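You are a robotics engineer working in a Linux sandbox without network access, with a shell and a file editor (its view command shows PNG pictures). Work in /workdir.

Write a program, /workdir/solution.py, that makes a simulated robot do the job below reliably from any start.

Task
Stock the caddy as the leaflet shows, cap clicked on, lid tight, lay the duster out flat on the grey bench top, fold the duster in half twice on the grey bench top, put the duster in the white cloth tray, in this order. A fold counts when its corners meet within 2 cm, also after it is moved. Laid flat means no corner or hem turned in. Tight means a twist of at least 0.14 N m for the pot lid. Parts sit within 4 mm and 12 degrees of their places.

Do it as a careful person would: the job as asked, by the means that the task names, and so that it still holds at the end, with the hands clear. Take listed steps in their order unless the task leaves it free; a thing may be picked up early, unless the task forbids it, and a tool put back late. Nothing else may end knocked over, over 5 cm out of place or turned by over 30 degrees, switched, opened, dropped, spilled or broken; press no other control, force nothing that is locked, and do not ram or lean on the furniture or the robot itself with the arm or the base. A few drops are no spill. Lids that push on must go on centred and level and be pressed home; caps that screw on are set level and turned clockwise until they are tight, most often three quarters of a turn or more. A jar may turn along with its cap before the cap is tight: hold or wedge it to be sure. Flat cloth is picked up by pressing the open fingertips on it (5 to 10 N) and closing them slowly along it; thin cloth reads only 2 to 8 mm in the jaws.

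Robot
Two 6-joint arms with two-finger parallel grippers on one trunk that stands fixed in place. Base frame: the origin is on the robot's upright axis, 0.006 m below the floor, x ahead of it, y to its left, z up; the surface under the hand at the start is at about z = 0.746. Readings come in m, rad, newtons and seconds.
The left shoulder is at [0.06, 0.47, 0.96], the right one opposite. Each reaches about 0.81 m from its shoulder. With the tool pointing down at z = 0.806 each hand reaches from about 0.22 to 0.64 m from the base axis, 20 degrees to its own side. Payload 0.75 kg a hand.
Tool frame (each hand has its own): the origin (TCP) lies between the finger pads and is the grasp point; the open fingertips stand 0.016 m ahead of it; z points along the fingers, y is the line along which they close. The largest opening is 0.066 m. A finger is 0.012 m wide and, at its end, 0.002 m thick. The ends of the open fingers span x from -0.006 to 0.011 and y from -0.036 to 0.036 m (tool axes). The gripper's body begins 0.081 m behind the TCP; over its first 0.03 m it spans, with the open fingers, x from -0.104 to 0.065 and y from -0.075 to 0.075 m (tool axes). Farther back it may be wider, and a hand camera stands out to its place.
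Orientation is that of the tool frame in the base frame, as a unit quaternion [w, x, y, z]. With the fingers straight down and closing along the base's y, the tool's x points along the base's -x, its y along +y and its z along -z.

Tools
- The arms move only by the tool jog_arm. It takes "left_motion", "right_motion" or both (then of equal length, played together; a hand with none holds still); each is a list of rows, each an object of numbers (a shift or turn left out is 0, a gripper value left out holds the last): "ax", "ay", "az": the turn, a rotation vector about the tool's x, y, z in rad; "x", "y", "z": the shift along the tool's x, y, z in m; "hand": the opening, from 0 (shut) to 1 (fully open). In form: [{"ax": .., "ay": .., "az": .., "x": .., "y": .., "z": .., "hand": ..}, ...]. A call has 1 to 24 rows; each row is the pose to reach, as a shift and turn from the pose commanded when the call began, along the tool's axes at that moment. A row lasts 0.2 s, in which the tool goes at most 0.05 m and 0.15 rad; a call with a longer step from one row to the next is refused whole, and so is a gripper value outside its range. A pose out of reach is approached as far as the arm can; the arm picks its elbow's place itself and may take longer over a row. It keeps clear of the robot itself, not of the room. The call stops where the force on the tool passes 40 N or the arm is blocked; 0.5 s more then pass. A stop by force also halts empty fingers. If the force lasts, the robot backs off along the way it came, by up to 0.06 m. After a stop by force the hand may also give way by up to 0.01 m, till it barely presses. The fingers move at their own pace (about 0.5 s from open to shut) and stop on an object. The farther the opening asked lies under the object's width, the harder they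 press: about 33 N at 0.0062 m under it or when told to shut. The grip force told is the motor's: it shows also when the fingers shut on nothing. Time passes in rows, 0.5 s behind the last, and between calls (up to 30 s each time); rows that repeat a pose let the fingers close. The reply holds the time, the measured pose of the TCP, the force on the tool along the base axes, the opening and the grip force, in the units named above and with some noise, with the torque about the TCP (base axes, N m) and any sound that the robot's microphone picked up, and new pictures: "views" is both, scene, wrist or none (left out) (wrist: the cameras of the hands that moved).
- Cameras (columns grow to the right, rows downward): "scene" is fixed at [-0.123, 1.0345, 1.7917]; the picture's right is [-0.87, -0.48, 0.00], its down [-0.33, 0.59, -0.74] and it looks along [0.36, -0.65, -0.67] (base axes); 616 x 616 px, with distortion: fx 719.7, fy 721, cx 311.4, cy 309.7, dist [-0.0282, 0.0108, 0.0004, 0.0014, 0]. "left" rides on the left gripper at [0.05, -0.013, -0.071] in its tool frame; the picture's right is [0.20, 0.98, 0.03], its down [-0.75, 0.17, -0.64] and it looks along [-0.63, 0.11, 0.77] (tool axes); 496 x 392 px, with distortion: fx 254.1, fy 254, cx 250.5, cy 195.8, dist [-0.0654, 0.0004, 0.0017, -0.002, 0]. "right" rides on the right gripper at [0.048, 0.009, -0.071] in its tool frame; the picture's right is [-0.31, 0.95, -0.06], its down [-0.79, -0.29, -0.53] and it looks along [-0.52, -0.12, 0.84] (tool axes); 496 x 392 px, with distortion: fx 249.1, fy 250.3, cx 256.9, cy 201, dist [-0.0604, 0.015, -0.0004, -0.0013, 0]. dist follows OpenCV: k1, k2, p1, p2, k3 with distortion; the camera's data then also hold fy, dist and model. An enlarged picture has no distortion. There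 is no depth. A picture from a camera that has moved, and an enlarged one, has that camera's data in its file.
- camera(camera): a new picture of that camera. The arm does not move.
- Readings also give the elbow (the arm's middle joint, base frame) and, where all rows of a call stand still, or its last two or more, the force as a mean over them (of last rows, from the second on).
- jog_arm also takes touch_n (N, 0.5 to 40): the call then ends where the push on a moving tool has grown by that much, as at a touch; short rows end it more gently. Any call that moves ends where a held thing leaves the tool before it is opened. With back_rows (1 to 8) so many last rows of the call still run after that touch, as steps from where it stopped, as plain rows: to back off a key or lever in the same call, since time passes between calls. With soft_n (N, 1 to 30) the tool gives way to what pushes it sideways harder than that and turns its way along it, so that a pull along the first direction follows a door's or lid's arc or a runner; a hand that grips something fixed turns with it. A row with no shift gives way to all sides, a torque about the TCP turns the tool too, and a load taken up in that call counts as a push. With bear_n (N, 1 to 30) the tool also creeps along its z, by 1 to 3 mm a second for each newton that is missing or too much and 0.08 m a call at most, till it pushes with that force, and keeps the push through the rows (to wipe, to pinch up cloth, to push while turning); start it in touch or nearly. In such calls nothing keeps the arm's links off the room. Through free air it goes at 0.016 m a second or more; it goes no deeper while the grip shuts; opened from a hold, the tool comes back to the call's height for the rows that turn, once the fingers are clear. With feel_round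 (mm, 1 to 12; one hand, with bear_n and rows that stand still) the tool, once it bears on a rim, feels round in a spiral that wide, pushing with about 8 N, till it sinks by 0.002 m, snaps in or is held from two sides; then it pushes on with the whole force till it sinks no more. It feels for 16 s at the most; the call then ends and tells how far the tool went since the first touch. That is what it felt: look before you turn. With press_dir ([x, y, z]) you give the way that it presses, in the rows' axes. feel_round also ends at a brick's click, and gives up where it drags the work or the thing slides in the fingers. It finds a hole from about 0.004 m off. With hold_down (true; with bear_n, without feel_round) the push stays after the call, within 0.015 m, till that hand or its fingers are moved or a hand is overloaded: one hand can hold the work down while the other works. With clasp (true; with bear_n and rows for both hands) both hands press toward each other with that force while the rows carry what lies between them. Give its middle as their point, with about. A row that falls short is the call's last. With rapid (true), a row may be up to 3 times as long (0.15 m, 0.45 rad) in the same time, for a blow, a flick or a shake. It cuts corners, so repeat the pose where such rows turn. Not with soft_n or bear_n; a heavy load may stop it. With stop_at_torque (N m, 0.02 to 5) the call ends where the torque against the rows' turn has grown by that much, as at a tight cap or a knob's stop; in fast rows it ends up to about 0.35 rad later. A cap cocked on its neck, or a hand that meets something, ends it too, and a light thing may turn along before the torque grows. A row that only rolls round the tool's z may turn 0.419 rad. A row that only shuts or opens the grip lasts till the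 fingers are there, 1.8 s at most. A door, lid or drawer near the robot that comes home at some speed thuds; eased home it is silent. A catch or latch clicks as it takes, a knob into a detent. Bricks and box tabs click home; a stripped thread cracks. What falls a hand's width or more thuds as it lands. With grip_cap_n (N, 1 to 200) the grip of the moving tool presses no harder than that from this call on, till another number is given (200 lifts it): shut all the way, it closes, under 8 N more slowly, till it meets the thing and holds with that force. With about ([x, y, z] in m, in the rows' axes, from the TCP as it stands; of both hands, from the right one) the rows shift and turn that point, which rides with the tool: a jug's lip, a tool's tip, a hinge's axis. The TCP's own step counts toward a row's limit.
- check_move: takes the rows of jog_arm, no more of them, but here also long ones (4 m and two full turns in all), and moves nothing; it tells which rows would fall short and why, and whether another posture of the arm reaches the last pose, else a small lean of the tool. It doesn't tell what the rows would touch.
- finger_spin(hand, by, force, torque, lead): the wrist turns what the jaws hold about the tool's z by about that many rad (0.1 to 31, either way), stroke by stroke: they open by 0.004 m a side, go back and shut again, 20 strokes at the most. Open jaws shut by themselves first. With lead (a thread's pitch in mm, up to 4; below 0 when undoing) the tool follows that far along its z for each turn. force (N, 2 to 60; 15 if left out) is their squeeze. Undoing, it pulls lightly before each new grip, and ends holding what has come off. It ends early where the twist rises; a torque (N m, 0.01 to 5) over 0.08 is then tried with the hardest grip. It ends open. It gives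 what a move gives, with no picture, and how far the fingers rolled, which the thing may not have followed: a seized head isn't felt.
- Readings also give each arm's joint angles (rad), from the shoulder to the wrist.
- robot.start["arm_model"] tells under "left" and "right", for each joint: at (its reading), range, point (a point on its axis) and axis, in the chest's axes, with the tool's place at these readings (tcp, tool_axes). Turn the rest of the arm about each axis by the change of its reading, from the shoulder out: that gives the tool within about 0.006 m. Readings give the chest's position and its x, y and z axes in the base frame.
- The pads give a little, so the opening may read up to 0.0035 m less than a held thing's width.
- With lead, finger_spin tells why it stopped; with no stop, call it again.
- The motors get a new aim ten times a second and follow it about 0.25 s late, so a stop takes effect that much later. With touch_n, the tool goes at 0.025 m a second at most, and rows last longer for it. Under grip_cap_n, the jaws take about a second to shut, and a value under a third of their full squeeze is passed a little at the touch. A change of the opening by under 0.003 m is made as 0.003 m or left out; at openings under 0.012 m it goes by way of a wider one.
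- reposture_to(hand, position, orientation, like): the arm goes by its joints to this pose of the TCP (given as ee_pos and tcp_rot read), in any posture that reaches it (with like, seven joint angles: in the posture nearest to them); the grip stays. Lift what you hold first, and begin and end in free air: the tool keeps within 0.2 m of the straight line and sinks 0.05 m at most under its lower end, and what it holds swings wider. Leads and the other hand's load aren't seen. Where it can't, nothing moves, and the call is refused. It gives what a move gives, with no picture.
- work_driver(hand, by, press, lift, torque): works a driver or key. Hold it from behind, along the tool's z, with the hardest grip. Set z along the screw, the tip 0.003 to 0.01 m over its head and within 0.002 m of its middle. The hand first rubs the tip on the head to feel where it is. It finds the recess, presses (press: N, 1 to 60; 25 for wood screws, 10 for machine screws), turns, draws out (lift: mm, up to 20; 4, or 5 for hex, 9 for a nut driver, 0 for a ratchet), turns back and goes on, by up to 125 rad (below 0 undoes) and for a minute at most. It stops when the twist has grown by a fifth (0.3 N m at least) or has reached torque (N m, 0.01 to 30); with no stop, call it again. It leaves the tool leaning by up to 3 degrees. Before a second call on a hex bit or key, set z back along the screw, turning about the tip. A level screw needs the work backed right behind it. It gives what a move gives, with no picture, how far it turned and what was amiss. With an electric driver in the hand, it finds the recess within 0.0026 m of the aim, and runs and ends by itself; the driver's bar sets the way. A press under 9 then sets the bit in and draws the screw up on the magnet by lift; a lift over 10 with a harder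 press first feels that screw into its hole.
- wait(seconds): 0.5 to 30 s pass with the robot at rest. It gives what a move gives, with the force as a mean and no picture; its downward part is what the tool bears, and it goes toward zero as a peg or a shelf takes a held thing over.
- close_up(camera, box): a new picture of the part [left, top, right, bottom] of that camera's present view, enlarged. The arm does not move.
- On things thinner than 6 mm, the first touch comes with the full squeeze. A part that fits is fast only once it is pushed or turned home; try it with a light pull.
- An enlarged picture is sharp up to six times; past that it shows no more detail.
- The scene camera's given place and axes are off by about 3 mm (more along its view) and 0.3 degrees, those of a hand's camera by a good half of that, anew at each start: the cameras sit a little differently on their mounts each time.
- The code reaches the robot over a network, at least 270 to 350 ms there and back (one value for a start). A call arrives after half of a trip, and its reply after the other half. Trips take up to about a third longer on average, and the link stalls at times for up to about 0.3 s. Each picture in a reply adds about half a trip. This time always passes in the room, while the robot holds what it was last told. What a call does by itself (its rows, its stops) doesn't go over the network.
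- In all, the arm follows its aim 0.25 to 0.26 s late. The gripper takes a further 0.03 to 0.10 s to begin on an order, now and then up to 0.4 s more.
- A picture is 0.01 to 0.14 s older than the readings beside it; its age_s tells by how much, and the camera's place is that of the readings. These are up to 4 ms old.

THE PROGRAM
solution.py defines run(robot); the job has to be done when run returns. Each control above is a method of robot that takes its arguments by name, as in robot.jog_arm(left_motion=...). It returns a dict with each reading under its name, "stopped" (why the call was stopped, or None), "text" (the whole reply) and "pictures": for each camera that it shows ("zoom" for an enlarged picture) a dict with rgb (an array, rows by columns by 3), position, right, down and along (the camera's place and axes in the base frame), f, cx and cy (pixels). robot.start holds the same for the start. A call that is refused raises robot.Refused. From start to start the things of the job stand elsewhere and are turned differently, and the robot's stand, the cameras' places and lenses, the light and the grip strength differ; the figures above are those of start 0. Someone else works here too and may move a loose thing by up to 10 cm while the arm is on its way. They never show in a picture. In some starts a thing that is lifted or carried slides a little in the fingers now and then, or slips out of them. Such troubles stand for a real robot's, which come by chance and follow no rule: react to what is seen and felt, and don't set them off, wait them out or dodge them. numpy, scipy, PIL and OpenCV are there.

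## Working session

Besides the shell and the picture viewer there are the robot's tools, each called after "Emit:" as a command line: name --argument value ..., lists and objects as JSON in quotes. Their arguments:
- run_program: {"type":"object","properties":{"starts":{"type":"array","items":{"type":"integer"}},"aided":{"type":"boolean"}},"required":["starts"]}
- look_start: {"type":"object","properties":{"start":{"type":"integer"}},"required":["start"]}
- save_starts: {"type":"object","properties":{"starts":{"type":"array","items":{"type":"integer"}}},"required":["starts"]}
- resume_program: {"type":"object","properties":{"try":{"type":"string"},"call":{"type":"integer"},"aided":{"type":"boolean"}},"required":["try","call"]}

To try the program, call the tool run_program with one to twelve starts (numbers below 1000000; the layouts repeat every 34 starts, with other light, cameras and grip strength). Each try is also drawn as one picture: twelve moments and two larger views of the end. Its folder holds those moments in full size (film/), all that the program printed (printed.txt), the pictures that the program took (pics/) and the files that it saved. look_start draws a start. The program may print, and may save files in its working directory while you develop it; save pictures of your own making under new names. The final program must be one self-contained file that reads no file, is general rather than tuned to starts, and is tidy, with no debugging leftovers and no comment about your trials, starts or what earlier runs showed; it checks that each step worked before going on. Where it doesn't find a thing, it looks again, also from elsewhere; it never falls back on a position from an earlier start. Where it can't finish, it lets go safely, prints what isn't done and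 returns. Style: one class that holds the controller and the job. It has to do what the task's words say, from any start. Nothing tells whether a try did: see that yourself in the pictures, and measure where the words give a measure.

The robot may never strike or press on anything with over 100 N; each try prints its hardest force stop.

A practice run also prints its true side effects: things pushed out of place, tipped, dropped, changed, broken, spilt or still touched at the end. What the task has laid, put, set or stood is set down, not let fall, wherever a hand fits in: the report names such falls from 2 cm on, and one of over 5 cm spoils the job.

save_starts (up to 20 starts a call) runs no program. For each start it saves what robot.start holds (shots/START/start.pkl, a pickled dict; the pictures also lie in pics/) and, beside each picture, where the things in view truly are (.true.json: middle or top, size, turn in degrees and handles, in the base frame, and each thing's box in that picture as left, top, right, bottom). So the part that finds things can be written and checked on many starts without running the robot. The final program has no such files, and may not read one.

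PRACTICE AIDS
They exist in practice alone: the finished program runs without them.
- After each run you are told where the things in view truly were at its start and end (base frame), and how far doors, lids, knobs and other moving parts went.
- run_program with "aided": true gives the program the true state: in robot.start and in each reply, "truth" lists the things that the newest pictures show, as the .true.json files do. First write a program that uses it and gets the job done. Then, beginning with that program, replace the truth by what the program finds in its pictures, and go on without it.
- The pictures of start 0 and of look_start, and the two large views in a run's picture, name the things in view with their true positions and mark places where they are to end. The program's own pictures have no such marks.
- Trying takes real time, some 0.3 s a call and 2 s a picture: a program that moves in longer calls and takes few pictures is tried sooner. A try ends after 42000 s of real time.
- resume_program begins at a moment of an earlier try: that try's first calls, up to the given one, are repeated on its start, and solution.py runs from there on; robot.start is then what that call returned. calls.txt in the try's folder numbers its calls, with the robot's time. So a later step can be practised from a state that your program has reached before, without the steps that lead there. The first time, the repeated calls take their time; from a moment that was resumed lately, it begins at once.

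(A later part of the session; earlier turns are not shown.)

```bash
cd /workdir && sed -n 1,420p src/70_cloth.py
```

```text
    # ------------------------------------------------------------ room for the duster

    def towed(self, name, shift):
        """Where the caddy comes to stand when it is towed by the can or the pot's lid; it swings in behind them."""
        hitch, caddy = self.seat(name)[:3, 3], self.place["caddy"]
        swerve = wrap(bearing(shift) - bearing(hitch - caddy[:3, 3])) * (1 - np.exp(-length(shift) / 0.14))
        return shifted(hinge(about_z(swerve), hitch) @ caddy, shift)

    def towing(self, name, shift):
        """How to tow the caddy by the can or the pot's lid: (tool pose, opening) or None."""
        hand, here, skip = self.stocker, self.place["caddy"], (name, SEATS[name][0])
        holds = [self.best_hold(hand, (name, grip_of(TOW_AT[name], lean)), skip) for lean in LEANS]
        self.move_caddy(self.towed(name, shift))
        options = [(ease + later - 0.5 * np.arccos(-tool[2, 2]), tool, width) for ease, tool, width in filter(None, holds)
                   for later in [self.ease(hand, shifted(tool, shift), width, skip)] if later is not None
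                   and np.abs(self.posture(hand, tool) - self.posture(hand, shifted(tool, shift))).max() < 1.3]
        self.move_caddy(here)
        return max(options, key=lambda option: option[0])[1:] if options else None

    def tow_caddy(self, name, shift, tool, width):
        hand, before = self.stocker, self.seat(name)[:3, 3]
        self.travel(hand, self.posture(hand, shifted(tool, 0.085 * UP)), width)
        self.track_caddy(self.look(hand, self.caddy_corners()))
        tool = shifted(tool, self.seat(name)[:3, 3] - before)
        self.approach(hand, tool, (0.01, 0.0))
        self.close_on(hand, name, self.seat(name))
        self.held[hand] = None
        self.lost["caddy"] = self.place["caddy"][:3, 3]
        self.slide(hand, shifted(tool, shift + 0.025 * unit(shift)), 0.01, touching=True)
        self.note('towed', name, shift, (self.tool(hand) - shifted(tool, shift))[:3, 3] * 1000, self.force(hand))  #D
        self.move_caddy(self.towed(name, shift))
        self.slide(hand, self.tool(hand), touching=True)
        self.set_jaws(hand, width)
        self.slide(hand, shifted(self.tool(hand), 0.09 * UP))
        self.refind_caddy()
        del self.lost["caddy"]
        self.note('   now', self.place["caddy"][:3, 3], [(n, self.true(n)['centre'][2], self.true(n)['tilt'], self.true(n)['yaw']) for n in ('can', 'oil', 'cap', 'lid', 'pot', 'caddy') if self.true(n)])  #D

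    def tows(self):
        """The tows that keep the caddy on the bench and clear of the other things: (part to hold, shift)."""
        for name, way in itertools.product(TOW_AT, np.arange(-5, 6) * 0.15):
            for far in np.arange(0.04, 0.33, 0.03):
                shift = far * np.sign(HOLES[SEATS[name][0]][0]) * heading(bearing(self.place["caddy"][:, 0]) + way)
                edge = even_ring(self.caddy_corners(self.towed(name, shift))[:4], 0.02)
                if self.bench_margin(edge).min() < 0.03 or any(distance_to(thing, self.place[thing], edge).min() < 0.03
                                                               for thing in {"leaflet", "tray", "rest"} & set(self.place)):
                    break
                yield name, shift

    def choose_site(self, tows):
        """Choose where the duster is to lie flat; gives the tow that makes room for it there, or None."""
        shapes = DUSTER_SIZE, DUSTER_SIZE[[1, 0, 2]], 0.4 * DUSTER_SIZE
        ring = np.vstack([even_ring(box_corners(size)[:4], 0.0447) + 0.02 * (size[0] > size[1]) * EX for size in shapes])
        sites = np.array([pose(about_z(yaw), spot) for yaw in np.arange(-3, 4) * 0.1
                          for spot in level_grid(np.array([0.44, -0.02, self.level]), 0.15, 0.015).reshape(-1, 3)
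                          if abs(spot[0] - 0.44) < 0.07])
        rims = ring @ sites[:, :3, :3].transpose(0, 2, 1) + sites[:, None, :3, 3]

        def room(name, frame, enough):
            gaps = distance_to(name, frame, rims.reshape(-1, 3) + 0.003 * UP).reshape(len(sites), -1)
            return -np.maximum(enough - gaps.min(1), 0) ** 2

        reach = np.max([length(flat(sites[:, :3, 3] + sites[:, :3, :3] @ [0.11, -0.145 * SENSE[hand], 0] - SHOULDER[hand]))
                        for hand in HANDS], 0)
        merit = (sum(room(name, self.place[name], 0.07) for name in ("tray", "rest", "leaflet") if name in self.place)
                 - 2 * np.maximum(0.035 - self.bench_margin(rims).min(1), 0) ** 2 - 0.5 * np.maximum(reach - 0.58, 0) ** 2
                 - 3 * np.maximum(0.265 - rims[..., 0].min(1), 0) ** 2)
        options = []
        for name, shift in [("can", np.zeros(3)), *tows]:
            caddy = self.towed(name, shift)
            total = merit + 0.6 * room("caddy", caddy, 0.12)
            cost = 0.0006 * shift.any() + 0.003 * length(shift) + 0.001 * length(caddy[:3, 0] - self.place["caddy"][:3, 0])
            options.append((total.max() - cost, name, shift, sites[total.argmax()]))
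        for score, name, shift, self.site in sorted(options, key=lambda option: -option[0]):
            self.note('site', score * 1e3, shift, self.site[:3, 3], bearing(self.site[:, 0]))  #D
            if not shift.any():
                return None
            towing = self.towing(name, shift)
            if towing:
                return name, shift, *towing

    def clear_site(self):
        """Draw the caddy aside while it is in the duster's way."""
        for left in range(3, -1, -1):
            tow = self.choose_site(self.tows() if left else ())
            if not tow:
                return
            self.tow_caddy(*tow)

    def return_caddy(self, home):
        """Draw the caddy back to where it stood."""
        def astray(frame):
            return length(self.caddy_corners(frame) - self.caddy_corners(home)).mean()

        for _ in range(3):
            tows = sorted((tow for tow in self.tows() if astray(self.towed(*tow)) < astray(self.place["caddy"]) - 0.02),
                          key=lambda tow: astray(self.towed(*tow)))
            tow = next(((*tow, *towing) for tow in tows[:20] for towing in [self.towing(*tow)] if towing), None)
            if tow:
                self.tow_caddy(*tow)

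    # ------------------------------------------------------------ handling cloth

    def cloth_chart(self, views, grid):
        """For places on the bench: 1 where the duster shows, -1 where a view shows bare ground, else 0."""
        cloth, bare = 0.0, 0.0
        for view in views:
            share, (_, saturation, value) = tint(view, "cloth").copy(), cv2.split(view["hsv"])
            for name in {"rest", "oil", "rod", "brush"} & set(self.place):
                hull = cv2.convexHull(project(view, self.extent(name, margin=0.004)).clip(-9999, 9999).astype(np.int32))
                cv2.fillConvexPoly(share, hull * (np.abs(hull).max() < 9999), 0)
            pixels, printed = project(view, grid), self.on_leaflet(view, grid.reshape(-1, 3)).reshape(grid.shape[:-1])
            cloth = np.maximum(cloth, sample(share, pixels) * ~printed)
            bare = np.maximum(bare, sample(cv2.erode(ramp(value, 0.64, 0.76) * ramp(saturation, 0.28, 0.18), np.ones((3, 3))), pixels))
        return cloth * (1 - bare) - bare

    def see_duster(self):
        """The duster's rim on the bench, as both hands' cameras see it from above."""
        for half in (0.3, 0.45, 0.45, 0.3):
            centre, goals = flat(self.place["duster"][:3, 3]) + self.level * UP, {}
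            for hand in HANDS:
                aside = centre - 0.1 * SENSE[hand] * EY
                q = self.outlook(hand, aside, 0.4, SENSE[hand] * np.pi / 2 - bearing(aside - SHOULDER[hand]))
                goals[hand] = self.resting_posture(hand) if q is None else q
            self.go(goals, {"left": OPENING, "right": 0.022})
            views, grid = [self.look(hand) for hand in HANDS], level_grid(centre, half, 0.0015)
            rim = rim_of(np.maximum(self.cloth_chart(views, grid + 0.002 * UP), 0), grid)
            if rim is not None:
                self.place["duster"] = pose(self.place["duster"][:3, :3], (rim.min(0) + rim.max(0)) / 2)
                if length(self.place["duster"][:3, 3] - centre) < 0.08:
                    self.cloth_note(views, rim)  #D
                    return rim
        raise RuntimeError("the duster was not found")

    def tips(self, hand):
        """The pose of the fingertips."""
        return self.tool(hand) @ pose(np.eye(3), TIPS)

    def next_posture(self, hand, tips, last):
        """The posture a step from the last that has the fingertips at a pose, turned from it as little as the joints allow."""
        def misfit(q):
            return six_of(inverse(tips) @ self.tool(hand, q) @ pose(np.eye(3), TIPS)) * np.repeat([1.0, 100.0], 3)

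        q, last = self.posture(hand, tips @ pose(np.eye(3), -TIPS)), np.clip(last, *SWEEP_RANGE)
        low, high = np.clip([last - 0.3, last + 0.3], *SWEEP_RANGE)
        return q if ((low < q) & (q < high)).all() else least_squares(misfit, last, bounds=(low, high), ftol=1e-4).x

    def joint_rows(self, rows):
        """The joint paths that take the fingertips through rows of stances."""
        paths = {hand: [] for hand in rows[0]}
        for stances, (hand, path) in itertools.product(rows, paths.items()):
            path.append(self.next_posture(hand, stances[hand], [self.q[hand], *path][-1]))
        return paths

    def sweep(self, stops, step=0.02, widths=None, touching=True):
        """Move the fingertips of one or both hands, in step, through some poses."""
        stops = [{hand: self.tips(hand) for hand in stops[0]}, *stops]
        moves = np.array([[six_of(inverse(a[hand]) @ b[hand]) for hand in a] for a, b in zip(stops, stops[1:])])
        rows = np.r_[0, np.cumsum(np.maximum(length(moves[..., :3]) / 0.12, length(moves[..., 3:]) / step).max(1) + 1e-6)]
        parts = np.interp(self.eased(rows[-1]) * rows[-1], rows, range(len(rows)))
        self.follow(self.joint_rows([{hand: between(stops[i][hand], stops[i + 1][hand], part - i) for hand in stops[0]}
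                                     for part in parts for i in [min(int(part), len(moves) - 1)]]), widths, touching)

    def stances(self, hand, spot, ways, moves=()):
        """Poses of fingertips that stand level round a spot, close along one of some ways and can make some moves.

        Gives (merit, the pose and those that it moves to), the best first.
        """
        options = []
        for way, flip, lean in itertools.product(np.atleast_2d(ways), (-1, 1), np.arange(-6, 7) * 0.14):
            path = [move @ pose(pointing_down(bearing(way) + flip * np.pi / 2, lean), spot) for move in (np.eye(4), *moves)]
            tools = [tips @ pose(np.eye(3), -TIPS) for tips in path]
            eases = list(itertools.takewhile(lambda ease: ease is not None, (self.ease(hand, tool, 0.05, ()) for tool in tools)))
            if len(eases) == len(tools) and np.abs(np.diff([self.posture(hand, tool) for tool in tools], axis=0)).max(initial=0) < 2.6:
                options.append((np.mean(eases) - 0.6 * abs(lean) - 0.3 * SENSE[hand] * path[0][1, 0], path))
        return sorted(options, key=lambda option: -option[0])

    def postures(self, stances):
        return {hand: self.posture(hand, tips @ pose(np.eye(3), -TIPS)) for hand, tips in stances.items()}

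    def pair_up(self, options):
        """The best stances of both hands that keep them apart: (merit, poses) or None."""
        for pair in sorted(itertools.product(*options.values()), key=lambda pair: -pair[0][0] - pair[1][0])[:400]:
            stops = [dict(zip(options, stop)) for stop in zip(pair[0][1], pair[1][1])]
            if all(self.hand_gap(self.postures(stop)) > 0.025 for stop in stops):
                return pair[0][0] + pair[1][0], stops[0]
        return None

    def press(self, rows, widths, force):
        """Take the fingertips through rows of stances and openings while they bear on the bench."""
        aims = {hand: self.lead(hand, path) + [self.strain(hand, q, force * ramp(i, -1, 1)) for i, q in enumerate(path)]
                for hand, path in self.joint_rows(rows).items()}
        self.play(aims, dict.fromkeys(aims, widths))

    def stroke(self, stances, widths, force, outward=None):
        """Move the fingertips along the cloth: both alike, or the outward one while the other stays."""
        self.press([self.raised(stances, 0.0, outward, width / 2) for width in widths], widths, force)

    def holds_cloth(self, hand):
        return 0.0008 < self.width(hand) < 0.02

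    def check_hold(self, hands):
        if not all(map(self.holds_cloth, hands)):
            raise RuntimeError("the duster slipped out of the fingers")

    @staticmethod
    def raised(stances, height, moves=None, part=1.0):
        return {hand: shifted(tips, height * UP + part * (moves or {}).get(hand, 0.0)) for hand, tips in stances.items()}

    def hover_over(self, stances, width, beside=False):
        """Go to some poses of the fingertips; a hand that goes alone sends the other away, unless it is to work beside it."""
        goals = {hand: self.posture(hand, self.within_reach(hand, tips[:3, :3], tips[:3, 3])) for hand, tips in stances.items()}
        if len(goals) == 1 and not beside:
            return self.travel(*goals.popitem(), width)
        self.go(goals, dict.fromkeys(goals, width))

    def take_aim(self, stances, rim):
        """Come over some stances and correct them by how each hand's own camera sees the duster's rim."""
        self.hover_over(self.raised(stances, 0.03, {hand: tips[:3, 2] for hand, tips in stances.items()}, -0.1), OPENING)
        edges, aimed = [(rim[::2] + 0.002 * UP, unit(np.roll(rim, -3, 0) - np.roll(rim, 3, 0))[::2], "cloth")], {}
        for hand, tips in stances.items():
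            view = self.look(hand)
            frame = fit_pose([view], lambda eye: edges, np.eye(4), [0, 0, 0, 0.004, 0.004, 0], (0.016, 0.012, 0.008))[0]
            grid = level_grid(tips[:3, 3], 0.012, 0.003)
            self.note('aim', hand, frame[:2, 3] * 1000, sample(tint(view, "cloth"), project(view, grid)).mean()); self.draw(view, lambda eye: edges, frame, 'aim')  #D
            if sample(tint(view, "cloth"), project(view, grid)).mean() < 0.3:
                raise RuntimeError("the duster is not where it was")
            aimed[hand] = frame @ tips
        return aimed

    def touch_down(self, stances, width, height=0.016):
        self.sweep([self.raised(stances, height)], 0.025, dict.fromkeys(stances, width), False)
        self.sweep([self.raised(stances, 0.002)], 0.008)

    def gather(self, stances, width, force, outward=None):
        """Shut the fingertips along the cloth: from both sides, or from outward to a finger that stays."""
        widths = np.r_[width, np.linspace(width, 0, 8)]
        self.stroke(stances, widths, force, outward)
        if max(map(self.width, stances)) > 0.012:
            self.press([stances] * 2, 0.0, force)
        self.press([self.raised(stances, 0.004)] * 2, 0.0, 0.0)
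        for hand in stances: self.note('pinch', hand, width, force, self.width(hand), self.force(hand), (self.tips(hand) - stances[hand])[:3, 3] * 1000, stances[hand][:2, 3] * 1000, 'lean', np.arccos(-stances[hand][2, 2]))  #D

    def pinch(self, stances, width, force, outward):
        """Take hold of flat cloth; a hand that stays empty tries again, wider and harder."""
        empty = stances
        for more, tilt in ((0.0, 0.0), (2.0, 0.035), (4.0, -0.07)):
            empty = {hand: tips @ pose(turn(tilt * EX), 0) for hand, tips in empty.items()}
            self.touch_down(self.raised(empty, 0.0, outward, width / 2), width)
            self.gather(empty, width, force + more, outward)
            empty = {hand: tips for hand, tips in empty.items() if not self.holds_cloth(hand)}
            if not empty:
                break
            self.stroke(empty, np.linspace(0, width, 5), 2.0, outward)
            width = min(width + 0.006, OPENING)
        self.check_hold(stances)

    def rub(self, stances, frame, goal, width, force):
        """Draw and turn the fingertips, and the cloth under them, along the bench as a frame goes to a goal."""
        step = six_of(inverse(frame) @ goal)
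        parts = np.r_[0, 0, self.eased(max(length(step[3:]) / 0.014, length(step[:3]) / 0.09))]
        self.touch_down(stances, width)
        self.press([{hand: between(frame, goal, part) @ inverse(frame) @ tips for hand, tips in stances.items()}
                    for part in parts], width, force)
        self.sweep([self.raised({hand: self.tips(hand) for hand in stances}, 0.07)], touching=False)

    # ------------------------------------------------------------ spreading

    def site_corner(self, hand, side, inset=0.0):
        """A corner of the site: side is -1 for the near edge and 1 for the far one."""
        return carry(self.site, (DUSTER_SIZE / 2 - inset) * [side, -SENSE[hand], 0])

    def draw_corner(self, rim, jobs, pinned=False):
        """Of some jobs, each a point of the rim and a goal, do the longest: slide that corner of the duster there.

        If it is to be pinned, the other hand holds its far end down meanwhile.
        """
        options = []
        for (index, goal), hand in itertools.product(jobs, HANDS):
            inward = unit(rim[index - 15] + rim[(index + 15) % len(rim)] - 2 * rim[index])
            spot = rim[index] + 0.014 * inward
            options += [(merit + 10 * length(goal - spot) - 0.5 * abs(path[0][:3, 1] @ inward), hand, path[0], goal - spot)
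                        for merit, path in self.stances(hand, spot, ANY_WAY, [pose(np.eye(3), part * (goal - spot)) for part in (0.5, 1.0)])
                        if not pinned or SENSE[hand] * (spot - rim.mean(0))[1] < 0]
        if not options:
            raise RuntimeError("the duster is out of reach")
        _, hand, tips, move = max(options, key=lambda option: option[0])
        self.note('PULL', hand, tips[:2, 3], move[:2], pinned)  #D
        self.pulls += 1
        self.take_aim({hand: tips}, rim)
        self.place["duster"] = shifted(self.place["duster"], move / 2)
        end = rim[(rim @ move).argmin()]
        pair = pinned and self.pair_up({hand: [(0.0, [tips])], OTHER[hand]: self.stances(
            OTHER[hand], end + 0.02 * unit(rim.mean(0) - end), ANY_WAY)})
        if pair:
            pin = {OTHER[hand]: pair[1][OTHER[hand]]}
            self.hover_over(self.raised(pair[1], 0.07), 0.012)
            self.touch_down(pair[1], 0.012)
            self.press([pin] * 3, 0.012, 7.0)
        self.rub({hand: tips}, tips, shifted(tips, move), 0.012, 3.0)
        if pair:
            self.sweep([self.raised(pin, 0.07)], touching=False)

    def pull_out(self, rim):
        """Draw an end of a heap's near side toward its corner of the site, and farther if the heap has not opened."""
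        inset = 0.035 - 0.02 * np.clip(self.pulls - 1, 0, 2) * EY
        self.draw_corner(rim, [((rim @ self.site[:3, :3] @ [-1.0, -0.6 * SENSE[hand], 0]).argmax(), self.site_corner(hand, -1, inset))
                               for hand in HANDS], self.pulls > 2 and ring_area(rim) < 0.6 * DUSTER_SIZE[:2].prod())

    @staticmethod
    def corner_hold(hand, tips, outward, way, hanging, twist=0.0):
        """The orientation of a hand that has pinched a corner along its diagonal, as the duster lies (0) or hangs (1).

        The hem leads along a way.  A twist above zero tightens the hem, one below zero the duster's side.
        """
        aside = -SENSE[hand] * np.sign(way[0]) * np.cross(UP, way)
        diagonal = unit((1 - twist) * way + (1 + twist) * aside)
        return (turn((hanging * np.pi / 2 + max(twist, 0.0)) * np.cross(way, UP))
                @ turn(hanging * np.pi / 2 * np.cross(UP, diagonal)) @ swing(outward, diagonal) @ tips[:3, :3])

    def hems(self, rim, widths):
        """Pairs of corners that may end a hem of one of some widths, the likeliest first.

        A heap is best taken by its near side, and a duster that has been spread by its best
        hem, since hanging opens what is at the bottom.  Chance keeps a vain choice from lasting.
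        """
        options, spread = [], ramp(ring_area(rim) / DUSTER_SIZE[:2].prod(), 0.62, 0.8) if not self.hangs else 1.0
        for first, second in itertools.permutations(rim_corners(rim), 2):
            apart, inward = length(second[0] - first[0]), unit(np.cross(UP, second[0] - first[0]))
            ahead, aside, _ = inward @ self.site[:3, :3]
            beyond = -((rim - first[0]) @ inward).min()
            bent = length(np.linspace(first[0], second[0], 20)[:, None] - rim).min(1).mean()
            as_hem = (first[3] + second[3] + 1.5 * np.exp(-((apart + 0.005 - widths) / 0.022) ** 2).max() - 60 * bent
                      + 0.15 * ahead + 0.3 * aside ** 2 * (len(widths) > 1) + self.random.normal(0, min(0.07 * self.hangs, 0.4)))
            score = spread * as_hem + (1 - spread) * (2 * ahead + 1.5 * ramp(apart, 0.22, 0.27) - 1) - 25 * beyond
            if widths.min() - 0.045 < apart < 0.37 and beyond < 0.06 and score > 0.9 - 0.2 * self.pulls:
                options.append((score, first, second))
                self.note('hem', score, first[0][:2], first[3], second[0][:2], second[3])  #D
        return [option[1:] for option in sorted(options, key=lambda option: -option[0])]

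    def hem_grips(self, rim, first, second):
        """How to take a hem by its corners: stances, the ways to the tips and the side of the site for it; or None."""
        inward, options, outward = unit(np.cross(UP, second[0] - first[0])), {}, {}
        side, apart = 1 if inward @ self.site[:3, 0] < -0.5 else -1, length(first[0] - second[0])
        for hand, (tip, hem, flank, square) in zip(HANDS[::-side], [(first[0], first[2], first[1], first[3]), second]):
            if square < 0.4:
                hem, flank = unit(first[0] + second[0] - 2 * tip), inward
            spots = tip + 0.02 * hem + 0.016 * flank + np.outer(np.arange(0, 0.02, 0.002), hem + flank)
            outward[hand] = -unit(hem + flank)
            spot = spots[np.minimum(ring_depth(rim, spots), 0.012).argmax()] - 0.027 * outward[hand]
            goal = carry(self.site, [0.11 * side, -SENSE[hand] * (apart / 2 - 0.03), 0])
            options[hand] = self.stances(hand, spot, outward[hand], [pose(np.eye(3), 0.027 * outward[hand])] + [
                shifted(hinge(self.corner_hold(hand, np.eye(4), outward[hand], side * self.site[:3, 0], hanging), spot),
                        goal - spot + hanging * 0.2 * (UP - side * self.site[:3, 0])) for hanging in (1, 0)])
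        pair = self.pair_up(options)
        self.note('grips', side, first[0][:2], second[0][:2], [len(s) for s in options.values()], bool(pair))  #D
        return pair and (pair[1], outward, side)

    def reach_hem(self, rim, widths):
        """How to take the best hem in reach; or None, after a pull that brings one into reach or into sight."""
        hems = self.hems(rim, widths)[:3]
        for corners in hems:
            grips = self.hem_grips(rim, *corners)
            if grips:
                return grips
        for near, far in (sorted((corner[0] for corner in corners), key=lambda tip: tip[0]) for corners in hems):
            if far[0] - near[0] > 0.15 and self.pulls < 2:
                return self.draw_corner(rim, [(length(rim - near).argmin(), near + 0.075 * unit((rim.mean(0) - near) * EY))])
        return self.pull_out(rim)

    def span(self):
        return length(self.tips("left")[:3, 3] - self.tips("right")[:3, 3])

    def hem_poses(self, line, span, back, height, hanging, twist=0.0):
        """The poses of fingertips that hold a hem so far back from a frame's y axis, where it is to lie, and so high."""
        poses, (stances, outward, side) = {}, self.hem
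        for hand in HANDS:
            spot = carry(line, [-side * (HEM_INSET + back), -SENSE[hand] * span / 2, height])
            for part in np.linspace(hanging, 0, 8):
                poses[hand] = pose(self.corner_hold(hand, stances[hand], outward[hand], side * line[:3, 0], part, twist), spot)
                q = self.posture(hand, self.within_reach(hand, poses[hand][:3, :3], spot))
                if (self.clearance(hand, q, 0.0, ("duster", "bench")) > 0.012
                        and carry(self.tool(hand, q), hand_points(0.0))[:, 2].min() > self.level + min(0.015, height - 0.01)):
                    break
            if part < hanging: self.note('   less hanging', hand, back, height, hanging, part)  #D
        return poses

    def hem_line(self, depth=DUSTER_SIZE[0]):
        """Where on the site the held hem is to lie when so much cloth hangs from it."""
        spare, side = (depth - DUSTER_SIZE[0]) / 2, self.hem[2]
        return self.site @ pose(np.eye(3), [side * (DUSTER_SIZE[0] + spare - 0.024) / 2 - 0.012 + (side > 0) * spare / 2,
                                            np.clip(-self.site[1, 3], -spare, spare), 0])

    def hang(self, rim, stances, outward, side):
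        """Lift the duster by two corners and stretch the hem between them; gives the span of the hands."""
        self.hem = stances, outward, side
        self.pinch(self.take_aim(stances, rim), 0.036, 4.5, {hand: 1.5 * way for hand, way in outward.items()})
        self.snap('pinched', self.place["duster"][:3, 3], (0.3, 0.36, 0.02))  #D
        span, reached, line = np.clip(self.span() - 0.015, 0.18, 0.27), 0.0, self.hem_line()
        self.place["duster"] = self.site
        lifted, aloft = self.raised(stances, 0.08), self.hem_poses(line, span, 0.16, 0.36, 1, -0.15)
        midway = {hand: pose(between(lifted[hand], aloft[hand], 0.6)[:3, :3], (lifted[hand] + aloft[hand])[:3, 3] / 2) for hand in HANDS}
        apart = (midway["right"] - midway["left"])[:3, 3]
        midway = self.raised(midway, 0.06, {hand: SENSE[hand] * unit(apart) for hand in HANDS}, (span - length(apart)) / 2)
        try:
            self.sweep([lifted, midway, aloft], 0.025)
        except RuntimeError:
            if self.tips("left")[2, 3] < midway["left"][2, 3]:
                self.sweep([lifted, self.raised(stances, 0.01)])
            raise
        while span < 0.31 and self.span() > reached + 0.008:
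            self.check_hold(HANDS)
            span, reached = min(span + 0.015, 0.31), self.span()
            self.sweep([self.hem_poses(line, span, 0.16, 0.36, 1, -0.15)])
            self.note('   span', span, self.span(), self.force('left'), self.force('right'))  #D
        self.snap('hanging', self.site[:3, 3], (0.2, 0.4, 0.38))  #D
        self.check_hold(HANDS)
        return self.span()
```

```bash
cd /workdir && sed -n 420,770p src/70_cloth.py
```

```text
    def fling(self, line, span, depth, back, way):
        """Swing the hanging duster, so that its lower hem lands so far back from a line with its edge pointing on that way."""
        rows = [self.hem_poses(line, span, back + way * lead, depth + rise, 1, -0.15) for lead, rise in SWING]
        self.sweep(rows[:1], 0.02)
        self.follow(self.joint_rows(rows[1:]), touching=True, rapid=True)
        self.snap('flung', self.site[:3, 3], (0.36, 0.4, 0.1))  #D

    def lay_hem(self, line, span, stops):
        """Bring the held hem by way of some stops down to a line, and stroke its corners out."""
        stops = [*stops, (0.004, 0.025, 0.35, 0.15), (0.0, 0.004, 0)]
        self.sweep([self.hem_poses(line, span, *stop) for stop in stops], 0.016)
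        self.snap('down', line[:3, 3], (0.3, span + 0.1, 0.02))  #D
        ends, side = self.hem_poses(line, span, 0.0, 0.0, 0), self.hem[2]
        ways = {hand: unit(side * line[:3, 0] - SENSE[hand] * line[:3, 1]) for hand in HANDS}
        self.stroke(ends, np.r_[0, np.linspace(0, 0.042, 7), 0.042], 3.0, ways)
        self.sweep([self.raised(ends, 0.07, ways, 0.021)], touching=False)

    def shed_duster(self):
        """Part the hands, and lay down what they still hold of the duster, drawing it toward the site's near corners."""
        if self.hand_gap({}) < 0.02:
            way = unit(flat(np.subtract(*(carry(self.tool(hand), -0.1 * UP) for hand in HANDS))))
            self.sweep([{hand: shifted(self.tips(hand), 0.01 * UP - 0.025 * SENSE[hand] * way) for hand in HANDS}])
        holds = {hand: self.tips(hand) for hand in HANDS if self.holds_cloth(hand)}
        if any(tips[2, 3] > self.level + 0.07 for tips in holds.values()):
            stops = [{hand: pose(swing(tips[:3, 2], -UP) @ tips[:3, :3], self.site_corner(hand, side, 0.085) + way)
                      for hand, tips in holds.items()} for side, way in ((1, 0.25 * UP), (-1, 0.015 * UP - 0.04 * EX))]
            for hand in set(HANDS) - set(holds):
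                self.go({hand: self.resting_posture(hand, away_from=carry(self.site, box_corners((0.3, 0.3, 0.3))))}, {})
            self.sweep(stops, 0.025)

    def spread(self, rim):
        """Hang the duster by a hem and draw it over the site; a heap with no hem is pulled wider."""
        grips = self.reach_hem(rim, DUSTER_SIZE[:2])
        if not grips:
            return
        self.folds, self.hangs, self.pulls = 0, self.hangs + 1, 0
        span = self.hang(rim, *grips)
        depth = DUSTER_SIZE[int(span < 0.26)]
        self.note('LAY', depth)  #D
        self.fling(self.hem_line(depth), span, depth, depth - 0.024, 1)
        self.lay_hem(self.hem_line(depth), span, [(0.14, 0.13, 1), (0.09, 0.08, 0.85, 0.18), (0.025, 0.055, 0.6, 0.18)])

    # ------------------------------------------------------------ folding

    @staticmethod
    def lies_square(rim, folds):
        """Whether a rim is that of the duster with so many folds, with no corner or side dented."""
        box, (least, most, dent) = rim_box(rim), FOLDED[folds]
        sides = length(np.roll(box, -1, 0) - box).reshape(2, 2)
        return ((least < sides) & (sides < most)).all() and length(even_ring(box)[:, None] - rim).min(1).max() < dent

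    @staticmethod
    def frame_of(rim, way):
        """The middle of an oblong rim, with x along the sides that are nearest to a way."""
        box = rim_box(rim)
        sides = np.roll(box, -1, 0) - box
        along = max(unit(sides - np.roll(sides, 2, 0)), key=lambda side: side @ way)
        return pose(about_z(bearing(along)), box.mean(0))

    def track(self, line, side, width, doubt, cameras):
        """Where the end of the duster that lies along a frame's y axis has got to; None if its corners are not as they should be."""
        views, found = [], []
        for camera in cameras:
            views.append(self.look(camera, carry(line, box_corners((0.24, width + 0.14, 0))) if camera == "scene" else None))
        for end in (1, -1):
            def pattern(x, y):
                out, far = np.maximum(side * x, end * y), np.maximum(np.abs(x), np.abs(y))
                return -np.clip(out / 0.001, -1, 1) * (np.abs(out) < 0.009) * (far < 0.045)

            grid = level_grid(carry(line, [0, end * width / 2, 0.002]), doubt + 0.05, 0.001)
            allowed = length(grid - grid.mean((0, 1))) < doubt
            found.append(match_pattern(self.cloth_chart(views, grid), grid, pattern, 0.05,
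                                       bearing(line[:, 0]) + np.arange(-3, 4) * 0.07, allowed)[0])
        left, right = (frame[:3, 3] - 0.002 * UP for _, frame in found)
        self.note('cloth track', [round(float(f[0]), 2) for f in found], left[:2] * 1000, right[:2] * 1000, length(left - right), self.own())  #D
        if min(score for score, _ in found) < 0.7 or abs(length(left - right) - width) > 0.016:
            return None
        return pose(about_z(bearing(left - right) - np.pi / 2), (left + right) / 2)

    def fold_lengthwise(self, rim):
        """Hang the duster by a long hem, lay the other half down the other way up, and the held half back over it."""
        grips = self.reach_hem(rim, DUSTER_SIZE[1:2])
        if not grips:
            return
        span, side = self.hang(rim, *grips), grips[2]
        for _ in range(3):
            self.fling(self.hem_line(), span, DUSTER_SIZE[0], 0.015, -1)
            self.sweep([self.hem_poses(self.hem_line(), span, 0.22, 0.09, 1, -0.12)], 0.016)
            self.check_hold(HANDS)
            guess = self.hem_line() @ pose(np.eye(3), -0.055 * side * EX)
            line = self.track(guess, side, DUSTER_SIZE[1], 0.06, ("scene", *HANDS))
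            if line is not None:
                break
        else:
            line = guess
        for stops in ([(0.16, 0.11, 1), (0.1, 0.1, 0.7), (0.06, 0.08, 0.4, 0.1)], [(0.025, 0.055, 0.4, 0.18)]):
            self.sweep([self.hem_poses(line, span, *stop) for stop in stops], 0.016)
            found = self.track(line, side, DUSTER_SIZE[1], 0.04, ("scene", *HANDS))
            line = line if found is None else found
        self.lay_hem(line @ pose(np.eye(3), 0.005 * side * EX), span, [])
        self.place["duster"], self.folds = line @ pose(about_z(-side * np.pi / 2), -side * DUSTER_SIZE[0] / 4 * EX), 1

    @staticmethod
    def side_holds(corners, angle, out=0.0, height=0.0):
        """The poses of fingertips that hold a strip from the side, near its corners, as its end turns over by an angle."""
        holds, half = {}, DUSTER_SIZE[1] / 2
        rise = 0.002 + height + 0.004 * angle + 0.125 * np.sin(angle) + 0.033 * np.sin(angle) ** 4
        for hand, corner in corners.items():
            inward, upward = SENSE[hand] * EY, SENSE[hand] * UP
            along = unit(inward - 0.25 * EX)
            rotation = (about_y(min(angle, 0.9 * np.pi)) @ turn(0.77 * np.cos(angle) * np.cross(UP, inward))
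                        @ np.column_stack([np.cross(upward, along), upward, along]))
            holds[hand] = corner @ pose(rotation, (half - (half - 0.023) * np.cos(angle)) * EX
                                        + (SIDE_DEPTH[hand] - out) * inward + rise * UP)
        return holds

    def arch_stance(self, corner):
        """How the right hand stands over a strip's end, beside its left corner and leaning away from it; or None."""
        for _, (tips,) in self.stances("right", carry(corner, [0.028, -0.027, 0]), corner[:3, 0]):
            if carry(inverse(corner) @ tips, hand_points(0.02) - TIPS)[:, 1].max() < -0.013:
                return tips
        return None

    def folding_place(self):
        """Where on the site the once folded duster leaves both hands most room to turn its end over."""
        size, options = np.array([DUSTER_SIZE[1], DUSTER_SIZE[0] / 2, 0]), []
        for x, y, yaw in itertools.product(np.arange(0.42, 0.52, 0.015), np.arange(-4, 5) * 0.025, np.arange(-2, 3) * 0.15):
            frame = pose(about_z(yaw), [x, y, self.level])
            corners = {hand: frame @ pose(np.eye(3), size * [-0.5, -0.5 * SENSE[hand], 0]) for hand in HANDS}
            postures = [(hand, self.posture(hand, tips @ pose(np.eye(3), -TIPS))) for angle in np.linspace(0, np.pi, 7)
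                        for hand, tips in self.side_holds(corners, angle, *np.cos(angle) ** 8 * np.array([0.035, 0.005])).items()]
            rim = carry(frame, even_ring(box_corners(size)[:4], 0.034))
            room = min(self.bench_margin(rim).min(), *(distance_to(name, place, rim).min() for name, place in self.place.items()
                                                       if name != "duster"))
            spare = min(joint_room(q) for _, q in postures)
            if room > 0.006 and spare > -0.05:
                gap = min(self.clearance(hand, q, 0.03, ("duster", "bench")) for hand, q in postures)
                options.append((20 * min(gap, 0.03) + 5 * min(room, 0.025) + 2 * min(spare, 0.1)
                                - length(frame[:3, 3] - self.site[:3, 3]) - 0.2 * abs(yaw), gap, frame, corners["left"]))
        for _, gap, frame, corner in sorted(options, key=lambda option: -option[0]):
            if gap > 0.004 and self.arch_stance(corner) is not None:
                self.note('folding place', gap, frame[:2, 3], bearing(frame[:, 0]))  #D
                return frame
        raise RuntimeError("there is no room for the second fold")

    def swivel(self, rim, frame, goal):
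        """Slide and turn the folded duster with both hands, so that a frame on it comes as far toward a goal as they allow."""
        for part, apart in itertools.product((1.0, 0.6, 0.3), (0.11, 0.09)):
            end = pose(between(frame, goal, part)[:3, :3], goal[:3, 3])
            moves, way = [between(frame, end, half) @ inverse(frame) for half in (0.5, 1.0)], np.sign(frame[1, 0] + goal[1, 0]) * EX
            pair = self.pair_up({hand: self.stances(hand, carry(frame, -apart * SENSE[hand] * way), ANY_WAY, moves) for hand in HANDS})
            if pair:
                self.note('SWIVEL', part, apart)  #D
                self.take_aim(pair[1], rim)
                self.place["duster"] = end
                return self.rub(pair[1], frame, end, 0.03, 3.0)
        raise RuntimeError("the duster is out of reach")

    def take_sides(self, corners):
        """Take a strip's end from both sides: the open side through an arch that the other hand pushes up."""
        def opened(hand, out, ahead, height=0.0):
            tips = self.side_holds({hand: corners[hand]}, 0.0, out, height)[hand]
            return {hand: shifted(tips, ahead * corners[hand][:3, 0] + widths[0] / 2 * upper[hand])}

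        holds, widths = self.side_holds(corners, 0.0), np.r_[np.linspace(0.027, 0, 6), 0]
        upper = {hand: SENSE[hand] * tips[:3, 1] for hand, tips in holds.items()}
        stance = self.arch_stance(corners["left"])
        if stance is None:
            raise RuntimeError("the duster's corners are out of reach")
        along, left = corners["left"][:3, :2].T
        arch = {"right": pose(turn(-0.04 * left) @ stance[:3, :3], stance[:3, 3] + 0.002 * UP)}
        self.hover_over(self.raised(arch, 0.05), OPENING, True)
        self.touch_down(self.raised(arch, 0.002), OPENING)
        self.stroke(arch, np.r_[OPENING, OPENING, np.linspace(OPENING, 0.037, 5), 0.037], 3.0)
        ahead = (self.tips("right") - holds["left"])[:3, 3] @ along
        self.sweep([opened("left", 0.038, ahead, 0.008)], 0.015, {"left": widths[0]}, False)
        self.sweep([opened("left", 0.03, ahead), opened("left", 0.012, ahead)], 0.006)
        self.peek('left', ahead)  #D
        self.stroke(arch, np.linspace(0.037, OPENING, 4), 1.0)
        self.sweep([self.raised(arch, height, {"right": left}, -far) for height, far in ((0.03, 0.025), (0.06, 0.12))], touching=False)
        self.peek('left')  #D
        self.sweep([opened("left", 0.006, 0.035), opened("left", 0.0, 0.0)], 0.007)
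        self.peek('left')  #D
        self.stroke({"left": holds["left"]}, widths, 0.0, upper)
        self.peek('left')  #D
        self.check_hold(["left"])
        self.hover_over(opened("right", 0.04, 0.05, 0.02), widths[0], True)
        for deeper in (0.0, 0.006, 0.012):
            self.sweep([opened("right", 0.03, 0.025, 0.005), opened("right", 0.02, 0.05), opened("right", -deeper, 0.0)],
                       0.008, {"right": widths[0]})
            self.stroke(self.side_holds({"right": corners["right"]}, 0.0, -deeper), widths, 0.0, upper)
            self.peek('right', deeper)  #D
            if self.holds_cloth("right"):
                break
        self.check_hold(HANDS)

    def fold_across(self, rim):
        """Turn the once folded duster to lie end on, its open side to the left, and then its near end over onto the far one."""
        frame, goal = self.frame_of(rim, self.place["duster"][:3, 0]), self.folding_place()
        if np.abs(six_of(inverse(goal) @ frame) / [1, 1, 0.12, 0.02, 0.02, 1]).max() > 1:
            return self.swivel(rim, frame, goal)
        self.mark('turned')  #D
        box = rim_box(rim)
        corners = {hand: pose(frame[:3, :3], box[(box @ frame[:3, :3] @ [1, SENSE[hand], 0]).argmin()]) for hand in HANDS}
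        holds, angles = self.side_holds(corners, 0.0), np.linspace(0, np.pi, 13)
        corners = {hand: tips @ inverse(holds[hand]) @ corners[hand] for hand, tips in self.take_aim(holds, rim).items()}
        self.take_sides(corners)
        self.sweep([self.side_holds(corners, angle) for angle in angles[1:7]], 0.014)
        if not all(map(self.holds_cloth, HANDS)):
            self.sweep([self.side_holds(corners, angle, 0.0, 0.004) for angle in angles[5::-1]], 0.014)
            return self.sweep([self.side_holds(corners, 0.0, 0.05, 0.04)], 0.012, dict.fromkeys(HANDS, 0.02))
        end = frame @ pose(np.eye(3), np.abs(carry(inverse(frame), box)[:, 0]).mean() * EX)
        found = self.track(end, 1, DUSTER_SIZE[0] / 2, 0.04, ("scene", *HANDS))
        move = (shifted(end, -0.01 * end[:3, 0]) if found is None else found) @ pose(np.eye(3), [-0.002, 0.001, 0]) @ inverse(end)
        corners = {hand: move @ corner for hand, corner in corners.items()}
        self.place["duster"], self.folds = move @ frame @ pose(about_z(np.pi), DUSTER_SIZE[1] / 4 * EX), 2
        self.sweep([self.side_holds(corners, angle, 0.0, 0.014 * np.cos(angle) ** 4) for angle in angles[7:]], 0.014)
        for hand, height in (("right", 0.014), ("left", 0.004)):
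            self.peek(hand)  #D
            stops = [self.side_holds({hand: corners[hand]}, np.pi, out, height + 0.8 * out) for out in (0.0, 0.03, 0.07)]
            self.sweep(stops[:1], 0.008)
            self.stroke(stops[0], np.array([0.0, 0.014, 0.02, 0.02]), 0.0, {hand: -SENSE[hand] * stops[0][hand][:3, 1]})
            self.sweep(stops[1:], 0.012, touching=False)

    def fold_duster(self):
        """Lay the duster out flat and fold it twice; each look at it tells what is to be done next."""
        for _ in range(30):
            rim = self.see_duster()
            self.mark('seen')  #D
            if self.folds == 2 and self.lies_square(rim, 2):
                return
            if self.folds and self.lies_square(rim, 1):
                self.fold_across(rim)
            elif self.lies_square(rim, 0):
                self.fold_lengthwise(rim)
            else:
                self.spread(rim)
        raise RuntimeError("the duster is not folded")

    # ------------------------------------------------------------ putting away

    def find_tray(self):
        """Take the tray's place and turn from above."""
        if "tray" not in self.place:
            self.locate("tray")
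        guess = self.place["tray"]
        hand, outline = self.nearer_hand(guess[:3, 3]), outline_of("tray")
        views = [self.look("scene", self.extent("tray", margin=0.1))]
        if self.hover(hand, guess[:3, 3], 0.42):
            views.append(self.look(hand))
        centres = level_grid(guess[:3, 3], 0.11, 0.008).reshape(-1, 3)
        guesses = [frame @ pose(about_z(yaw), 0) for view in views for yaw in (0, np.pi / 2)
                   for _, frame in likely_poses(view, outline, centres, np.arange(0, np.pi, 0.08), 0.006)[:1]]
        score, frame = max((polish(views, outline, guess, [0, 0, 0.05, 0.008, 0.008, 0], 0 * UP) for guess in guesses),
                           key=lambda entry: entry[0])
        self.note('tray', score, self.miss('tray', frame), np.degrees(bearing(frame[:, 0])))  #D
        for view in views: self.draw(view, outline, frame, 'tray')  #D
        self.place["tray"] = frame

    def shove(self, rim, hand, goal):
        """Slide and turn the folded duster with one hand, as far toward a pose as the arm allows."""
        frame = self.frame_of(rim, self.place["duster"][:3, 0])
        step = six_of(inverse(frame) @ goal)
        for part in (1.0, 0.6, 0.3, 0.0):
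            goal = frame @ nudge(step * [0, 0, part, 1, 1, 0])
            moves = [between(frame, goal, part) @ inverse(frame) for part in (0.5, 1.0)]
            for _, path in self.stances(hand, frame[:3, 3], ANY_WAY, moves):
                stances = {hand: path[0]}
                self.take_aim(stances, rim)
                self.place["duster"] = goal
                return self.rub(stances, frame, goal, 0.06, 3.0)
        raise RuntimeError("the duster is out of reach")

    def towpath(self, nose, via):
        """The poses of the folded duster's nose as it is towed by way of a place into the middle of the tray."""
        middle = self.place["tray"][:3, 3]
        way = unit(middle - via)
        for _ in range(3):
            stops = np.array([nose[:3, 3], carry(nose, 0.04 * EX), via, middle + 0.07 * way])
            gone = np.r_[0, np.cumsum(length(np.diff(stops, axis=0)))]
            spots = np.transpose([np.interp(np.linspace(0, gone[-1], 40), gone, column) for column in stops.T])
            poses = [nose]
            for spot in spots[1:]:
                way = unit(spot - carry(poses[-1], -0.09 * EX))
                poses.append(pose(about_z(bearing(way)), spot))
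        return poses

    def tow_duster(self, rim, hand):
        """Take the folded duster by its last crease and draw it over the rim into the tray."""
        tray, frame = self.place["tray"], self.frame_of(rim, self.place["duster"][:3, 0])
        nose = frame @ pose(np.eye(3), (DUSTER_SIZE[1] / 4 - 0.036) * EX)
        vias = tray[:3, 3] + np.vstack([far * heading(np.arange(48) * np.pi / 24) for far in (0.06, 0.1, 0.15, 0.2)])
        paths = [self.towpath(nose, via) for via in vias
                 if length(flat(via - SHOULDER[hand])) < 0.72 and unit(tray[:3, 3] - via) @ unit(via - nose[:3, 3]) > -0.2]
        heights = 0.008 + 0.04 * ramp(np.arange(40), -1, 4) * ramp(np.arange(40), 39, 34)
        for path in sorted(paths, key=lambda path: abs(path[-1][:3, 0] @ tray[:3, 1]) + 30 * length(path[20][:3, 3] - path[19][:3, 3])):
            moves = [shifted(stop, height * UP) @ inverse(nose) for stop, height in zip(path, heights)]
            options = self.stances(hand, nose[:3, 3], nose[:3, 0], [shifted(move, 0.005 * UP) for move in moves[3::4]])
            if options:
                break
        else:
            raise RuntimeError("the tray is out of reach")
        self.note('tow', path[-1][:3, 0] @ tray[:3, 1], [p[:2, 3] for p in path[::13]], 'lean', np.arccos(-options[0][1][0][2, 2]))  #D
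        tips = shifted(self.take_aim({hand: options[0][1][0]}, rim)[hand], 0.005 * UP)
        self.pinch({hand: pose(turn(0.1 * nose[:3, 1]) @ tips[:3, :3], tips[:3, 3])}, 0.056, 3.0, {hand: 0.5 * nose[:3, 0]})
        self.snap('gripped', frame[:3, 3], (0.3, 0.2, 0.04))  #D
        self.place["duster"] = pose(path[-1][:3, :3], tray[:3, 3])
        self.sweep([{hand: move @ tips} for move in moves], 0.016)
        self.play({hand: [self.aim[hand]] * 3}, {hand: 0.04})
        self.sweep([self.raised({hand: self.tips(hand)}, 0.08)], touching=False)

    def see_in_tray(self, hand):
        """The duster's rim as a hand's camera sees it from above, if its middle is in the tray."""
        middle = self.place["tray"][:3, 3] + TRAY_FLOOR * UP
        if not self.hover(hand, middle, 0.36):
            raise RuntimeError("the tray is out of reach")
        view, grid = self.look(hand), level_grid(middle + 0.008 * UP, 0.24, 0.0015)
        self.place["tray"] = polish([view], outline_of("tray"), self.place["tray"], [0, 0, 0.03, 0.004, 0.004, 0], 0 * UP)[1]
        rim = rim_of(np.maximum(self.cloth_chart([view], grid), 0), grid - 0.008 * UP)
        if rim is not None: self.cloth_note([view], rim)  #D
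        return rim if rim is not None and length(rim.mean(0) - middle) < 0.08 else None

    def put_away(self):
        """Turn the folded duster's last crease toward the tray, tow it in and slide it clear of the walls."""
        self.find_tray()
        hand, tray = self.nearer_hand(self.place["tray"][:3, 3]), self.place["tray"]
        start = carry(self.site, [-0.01, -0.06 * SENSE[hand], 0])
        entry = min(carry(tray, [0.12 * EX, -0.12 * EX]), key=lambda end: length(end - start))
        start = pose(about_z(bearing(entry - start)), start)
        for _ in range(8):
            rim = self.see_in_tray(hand) if length(self.place["duster"][:3, 3] - tray[:3, 3]) < 0.1 else None
            if rim is not None:
                tray = self.place["tray"]
                self.note('in tray', outside_box(*carry(inverse(tray), rim).T[:2], TRAY_SIZE).max())  #D
                if outside_box(*carry(inverse(tray), rim).T[:2], TRAY_SIZE).max() < -0.006:
                    return
                self.shove(rim, hand, tray @ pose(about_z(np.pi * (tray[:3, 0] @ self.place["duster"][:3, 0] < 0)), 0))
                continue
            rim = self.see_duster()
            miss = six_of(inverse(start) @ self.frame_of(rim, self.place["duster"][:3, 0]))
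            if abs(miss[2]) < 0.3 and length(miss[3:]) < 0.04:
                self.tow_duster(rim, hand)
            else:
                self.shove(rim, hand, start)
        raise RuntimeError("the duster is not in the tray")
```

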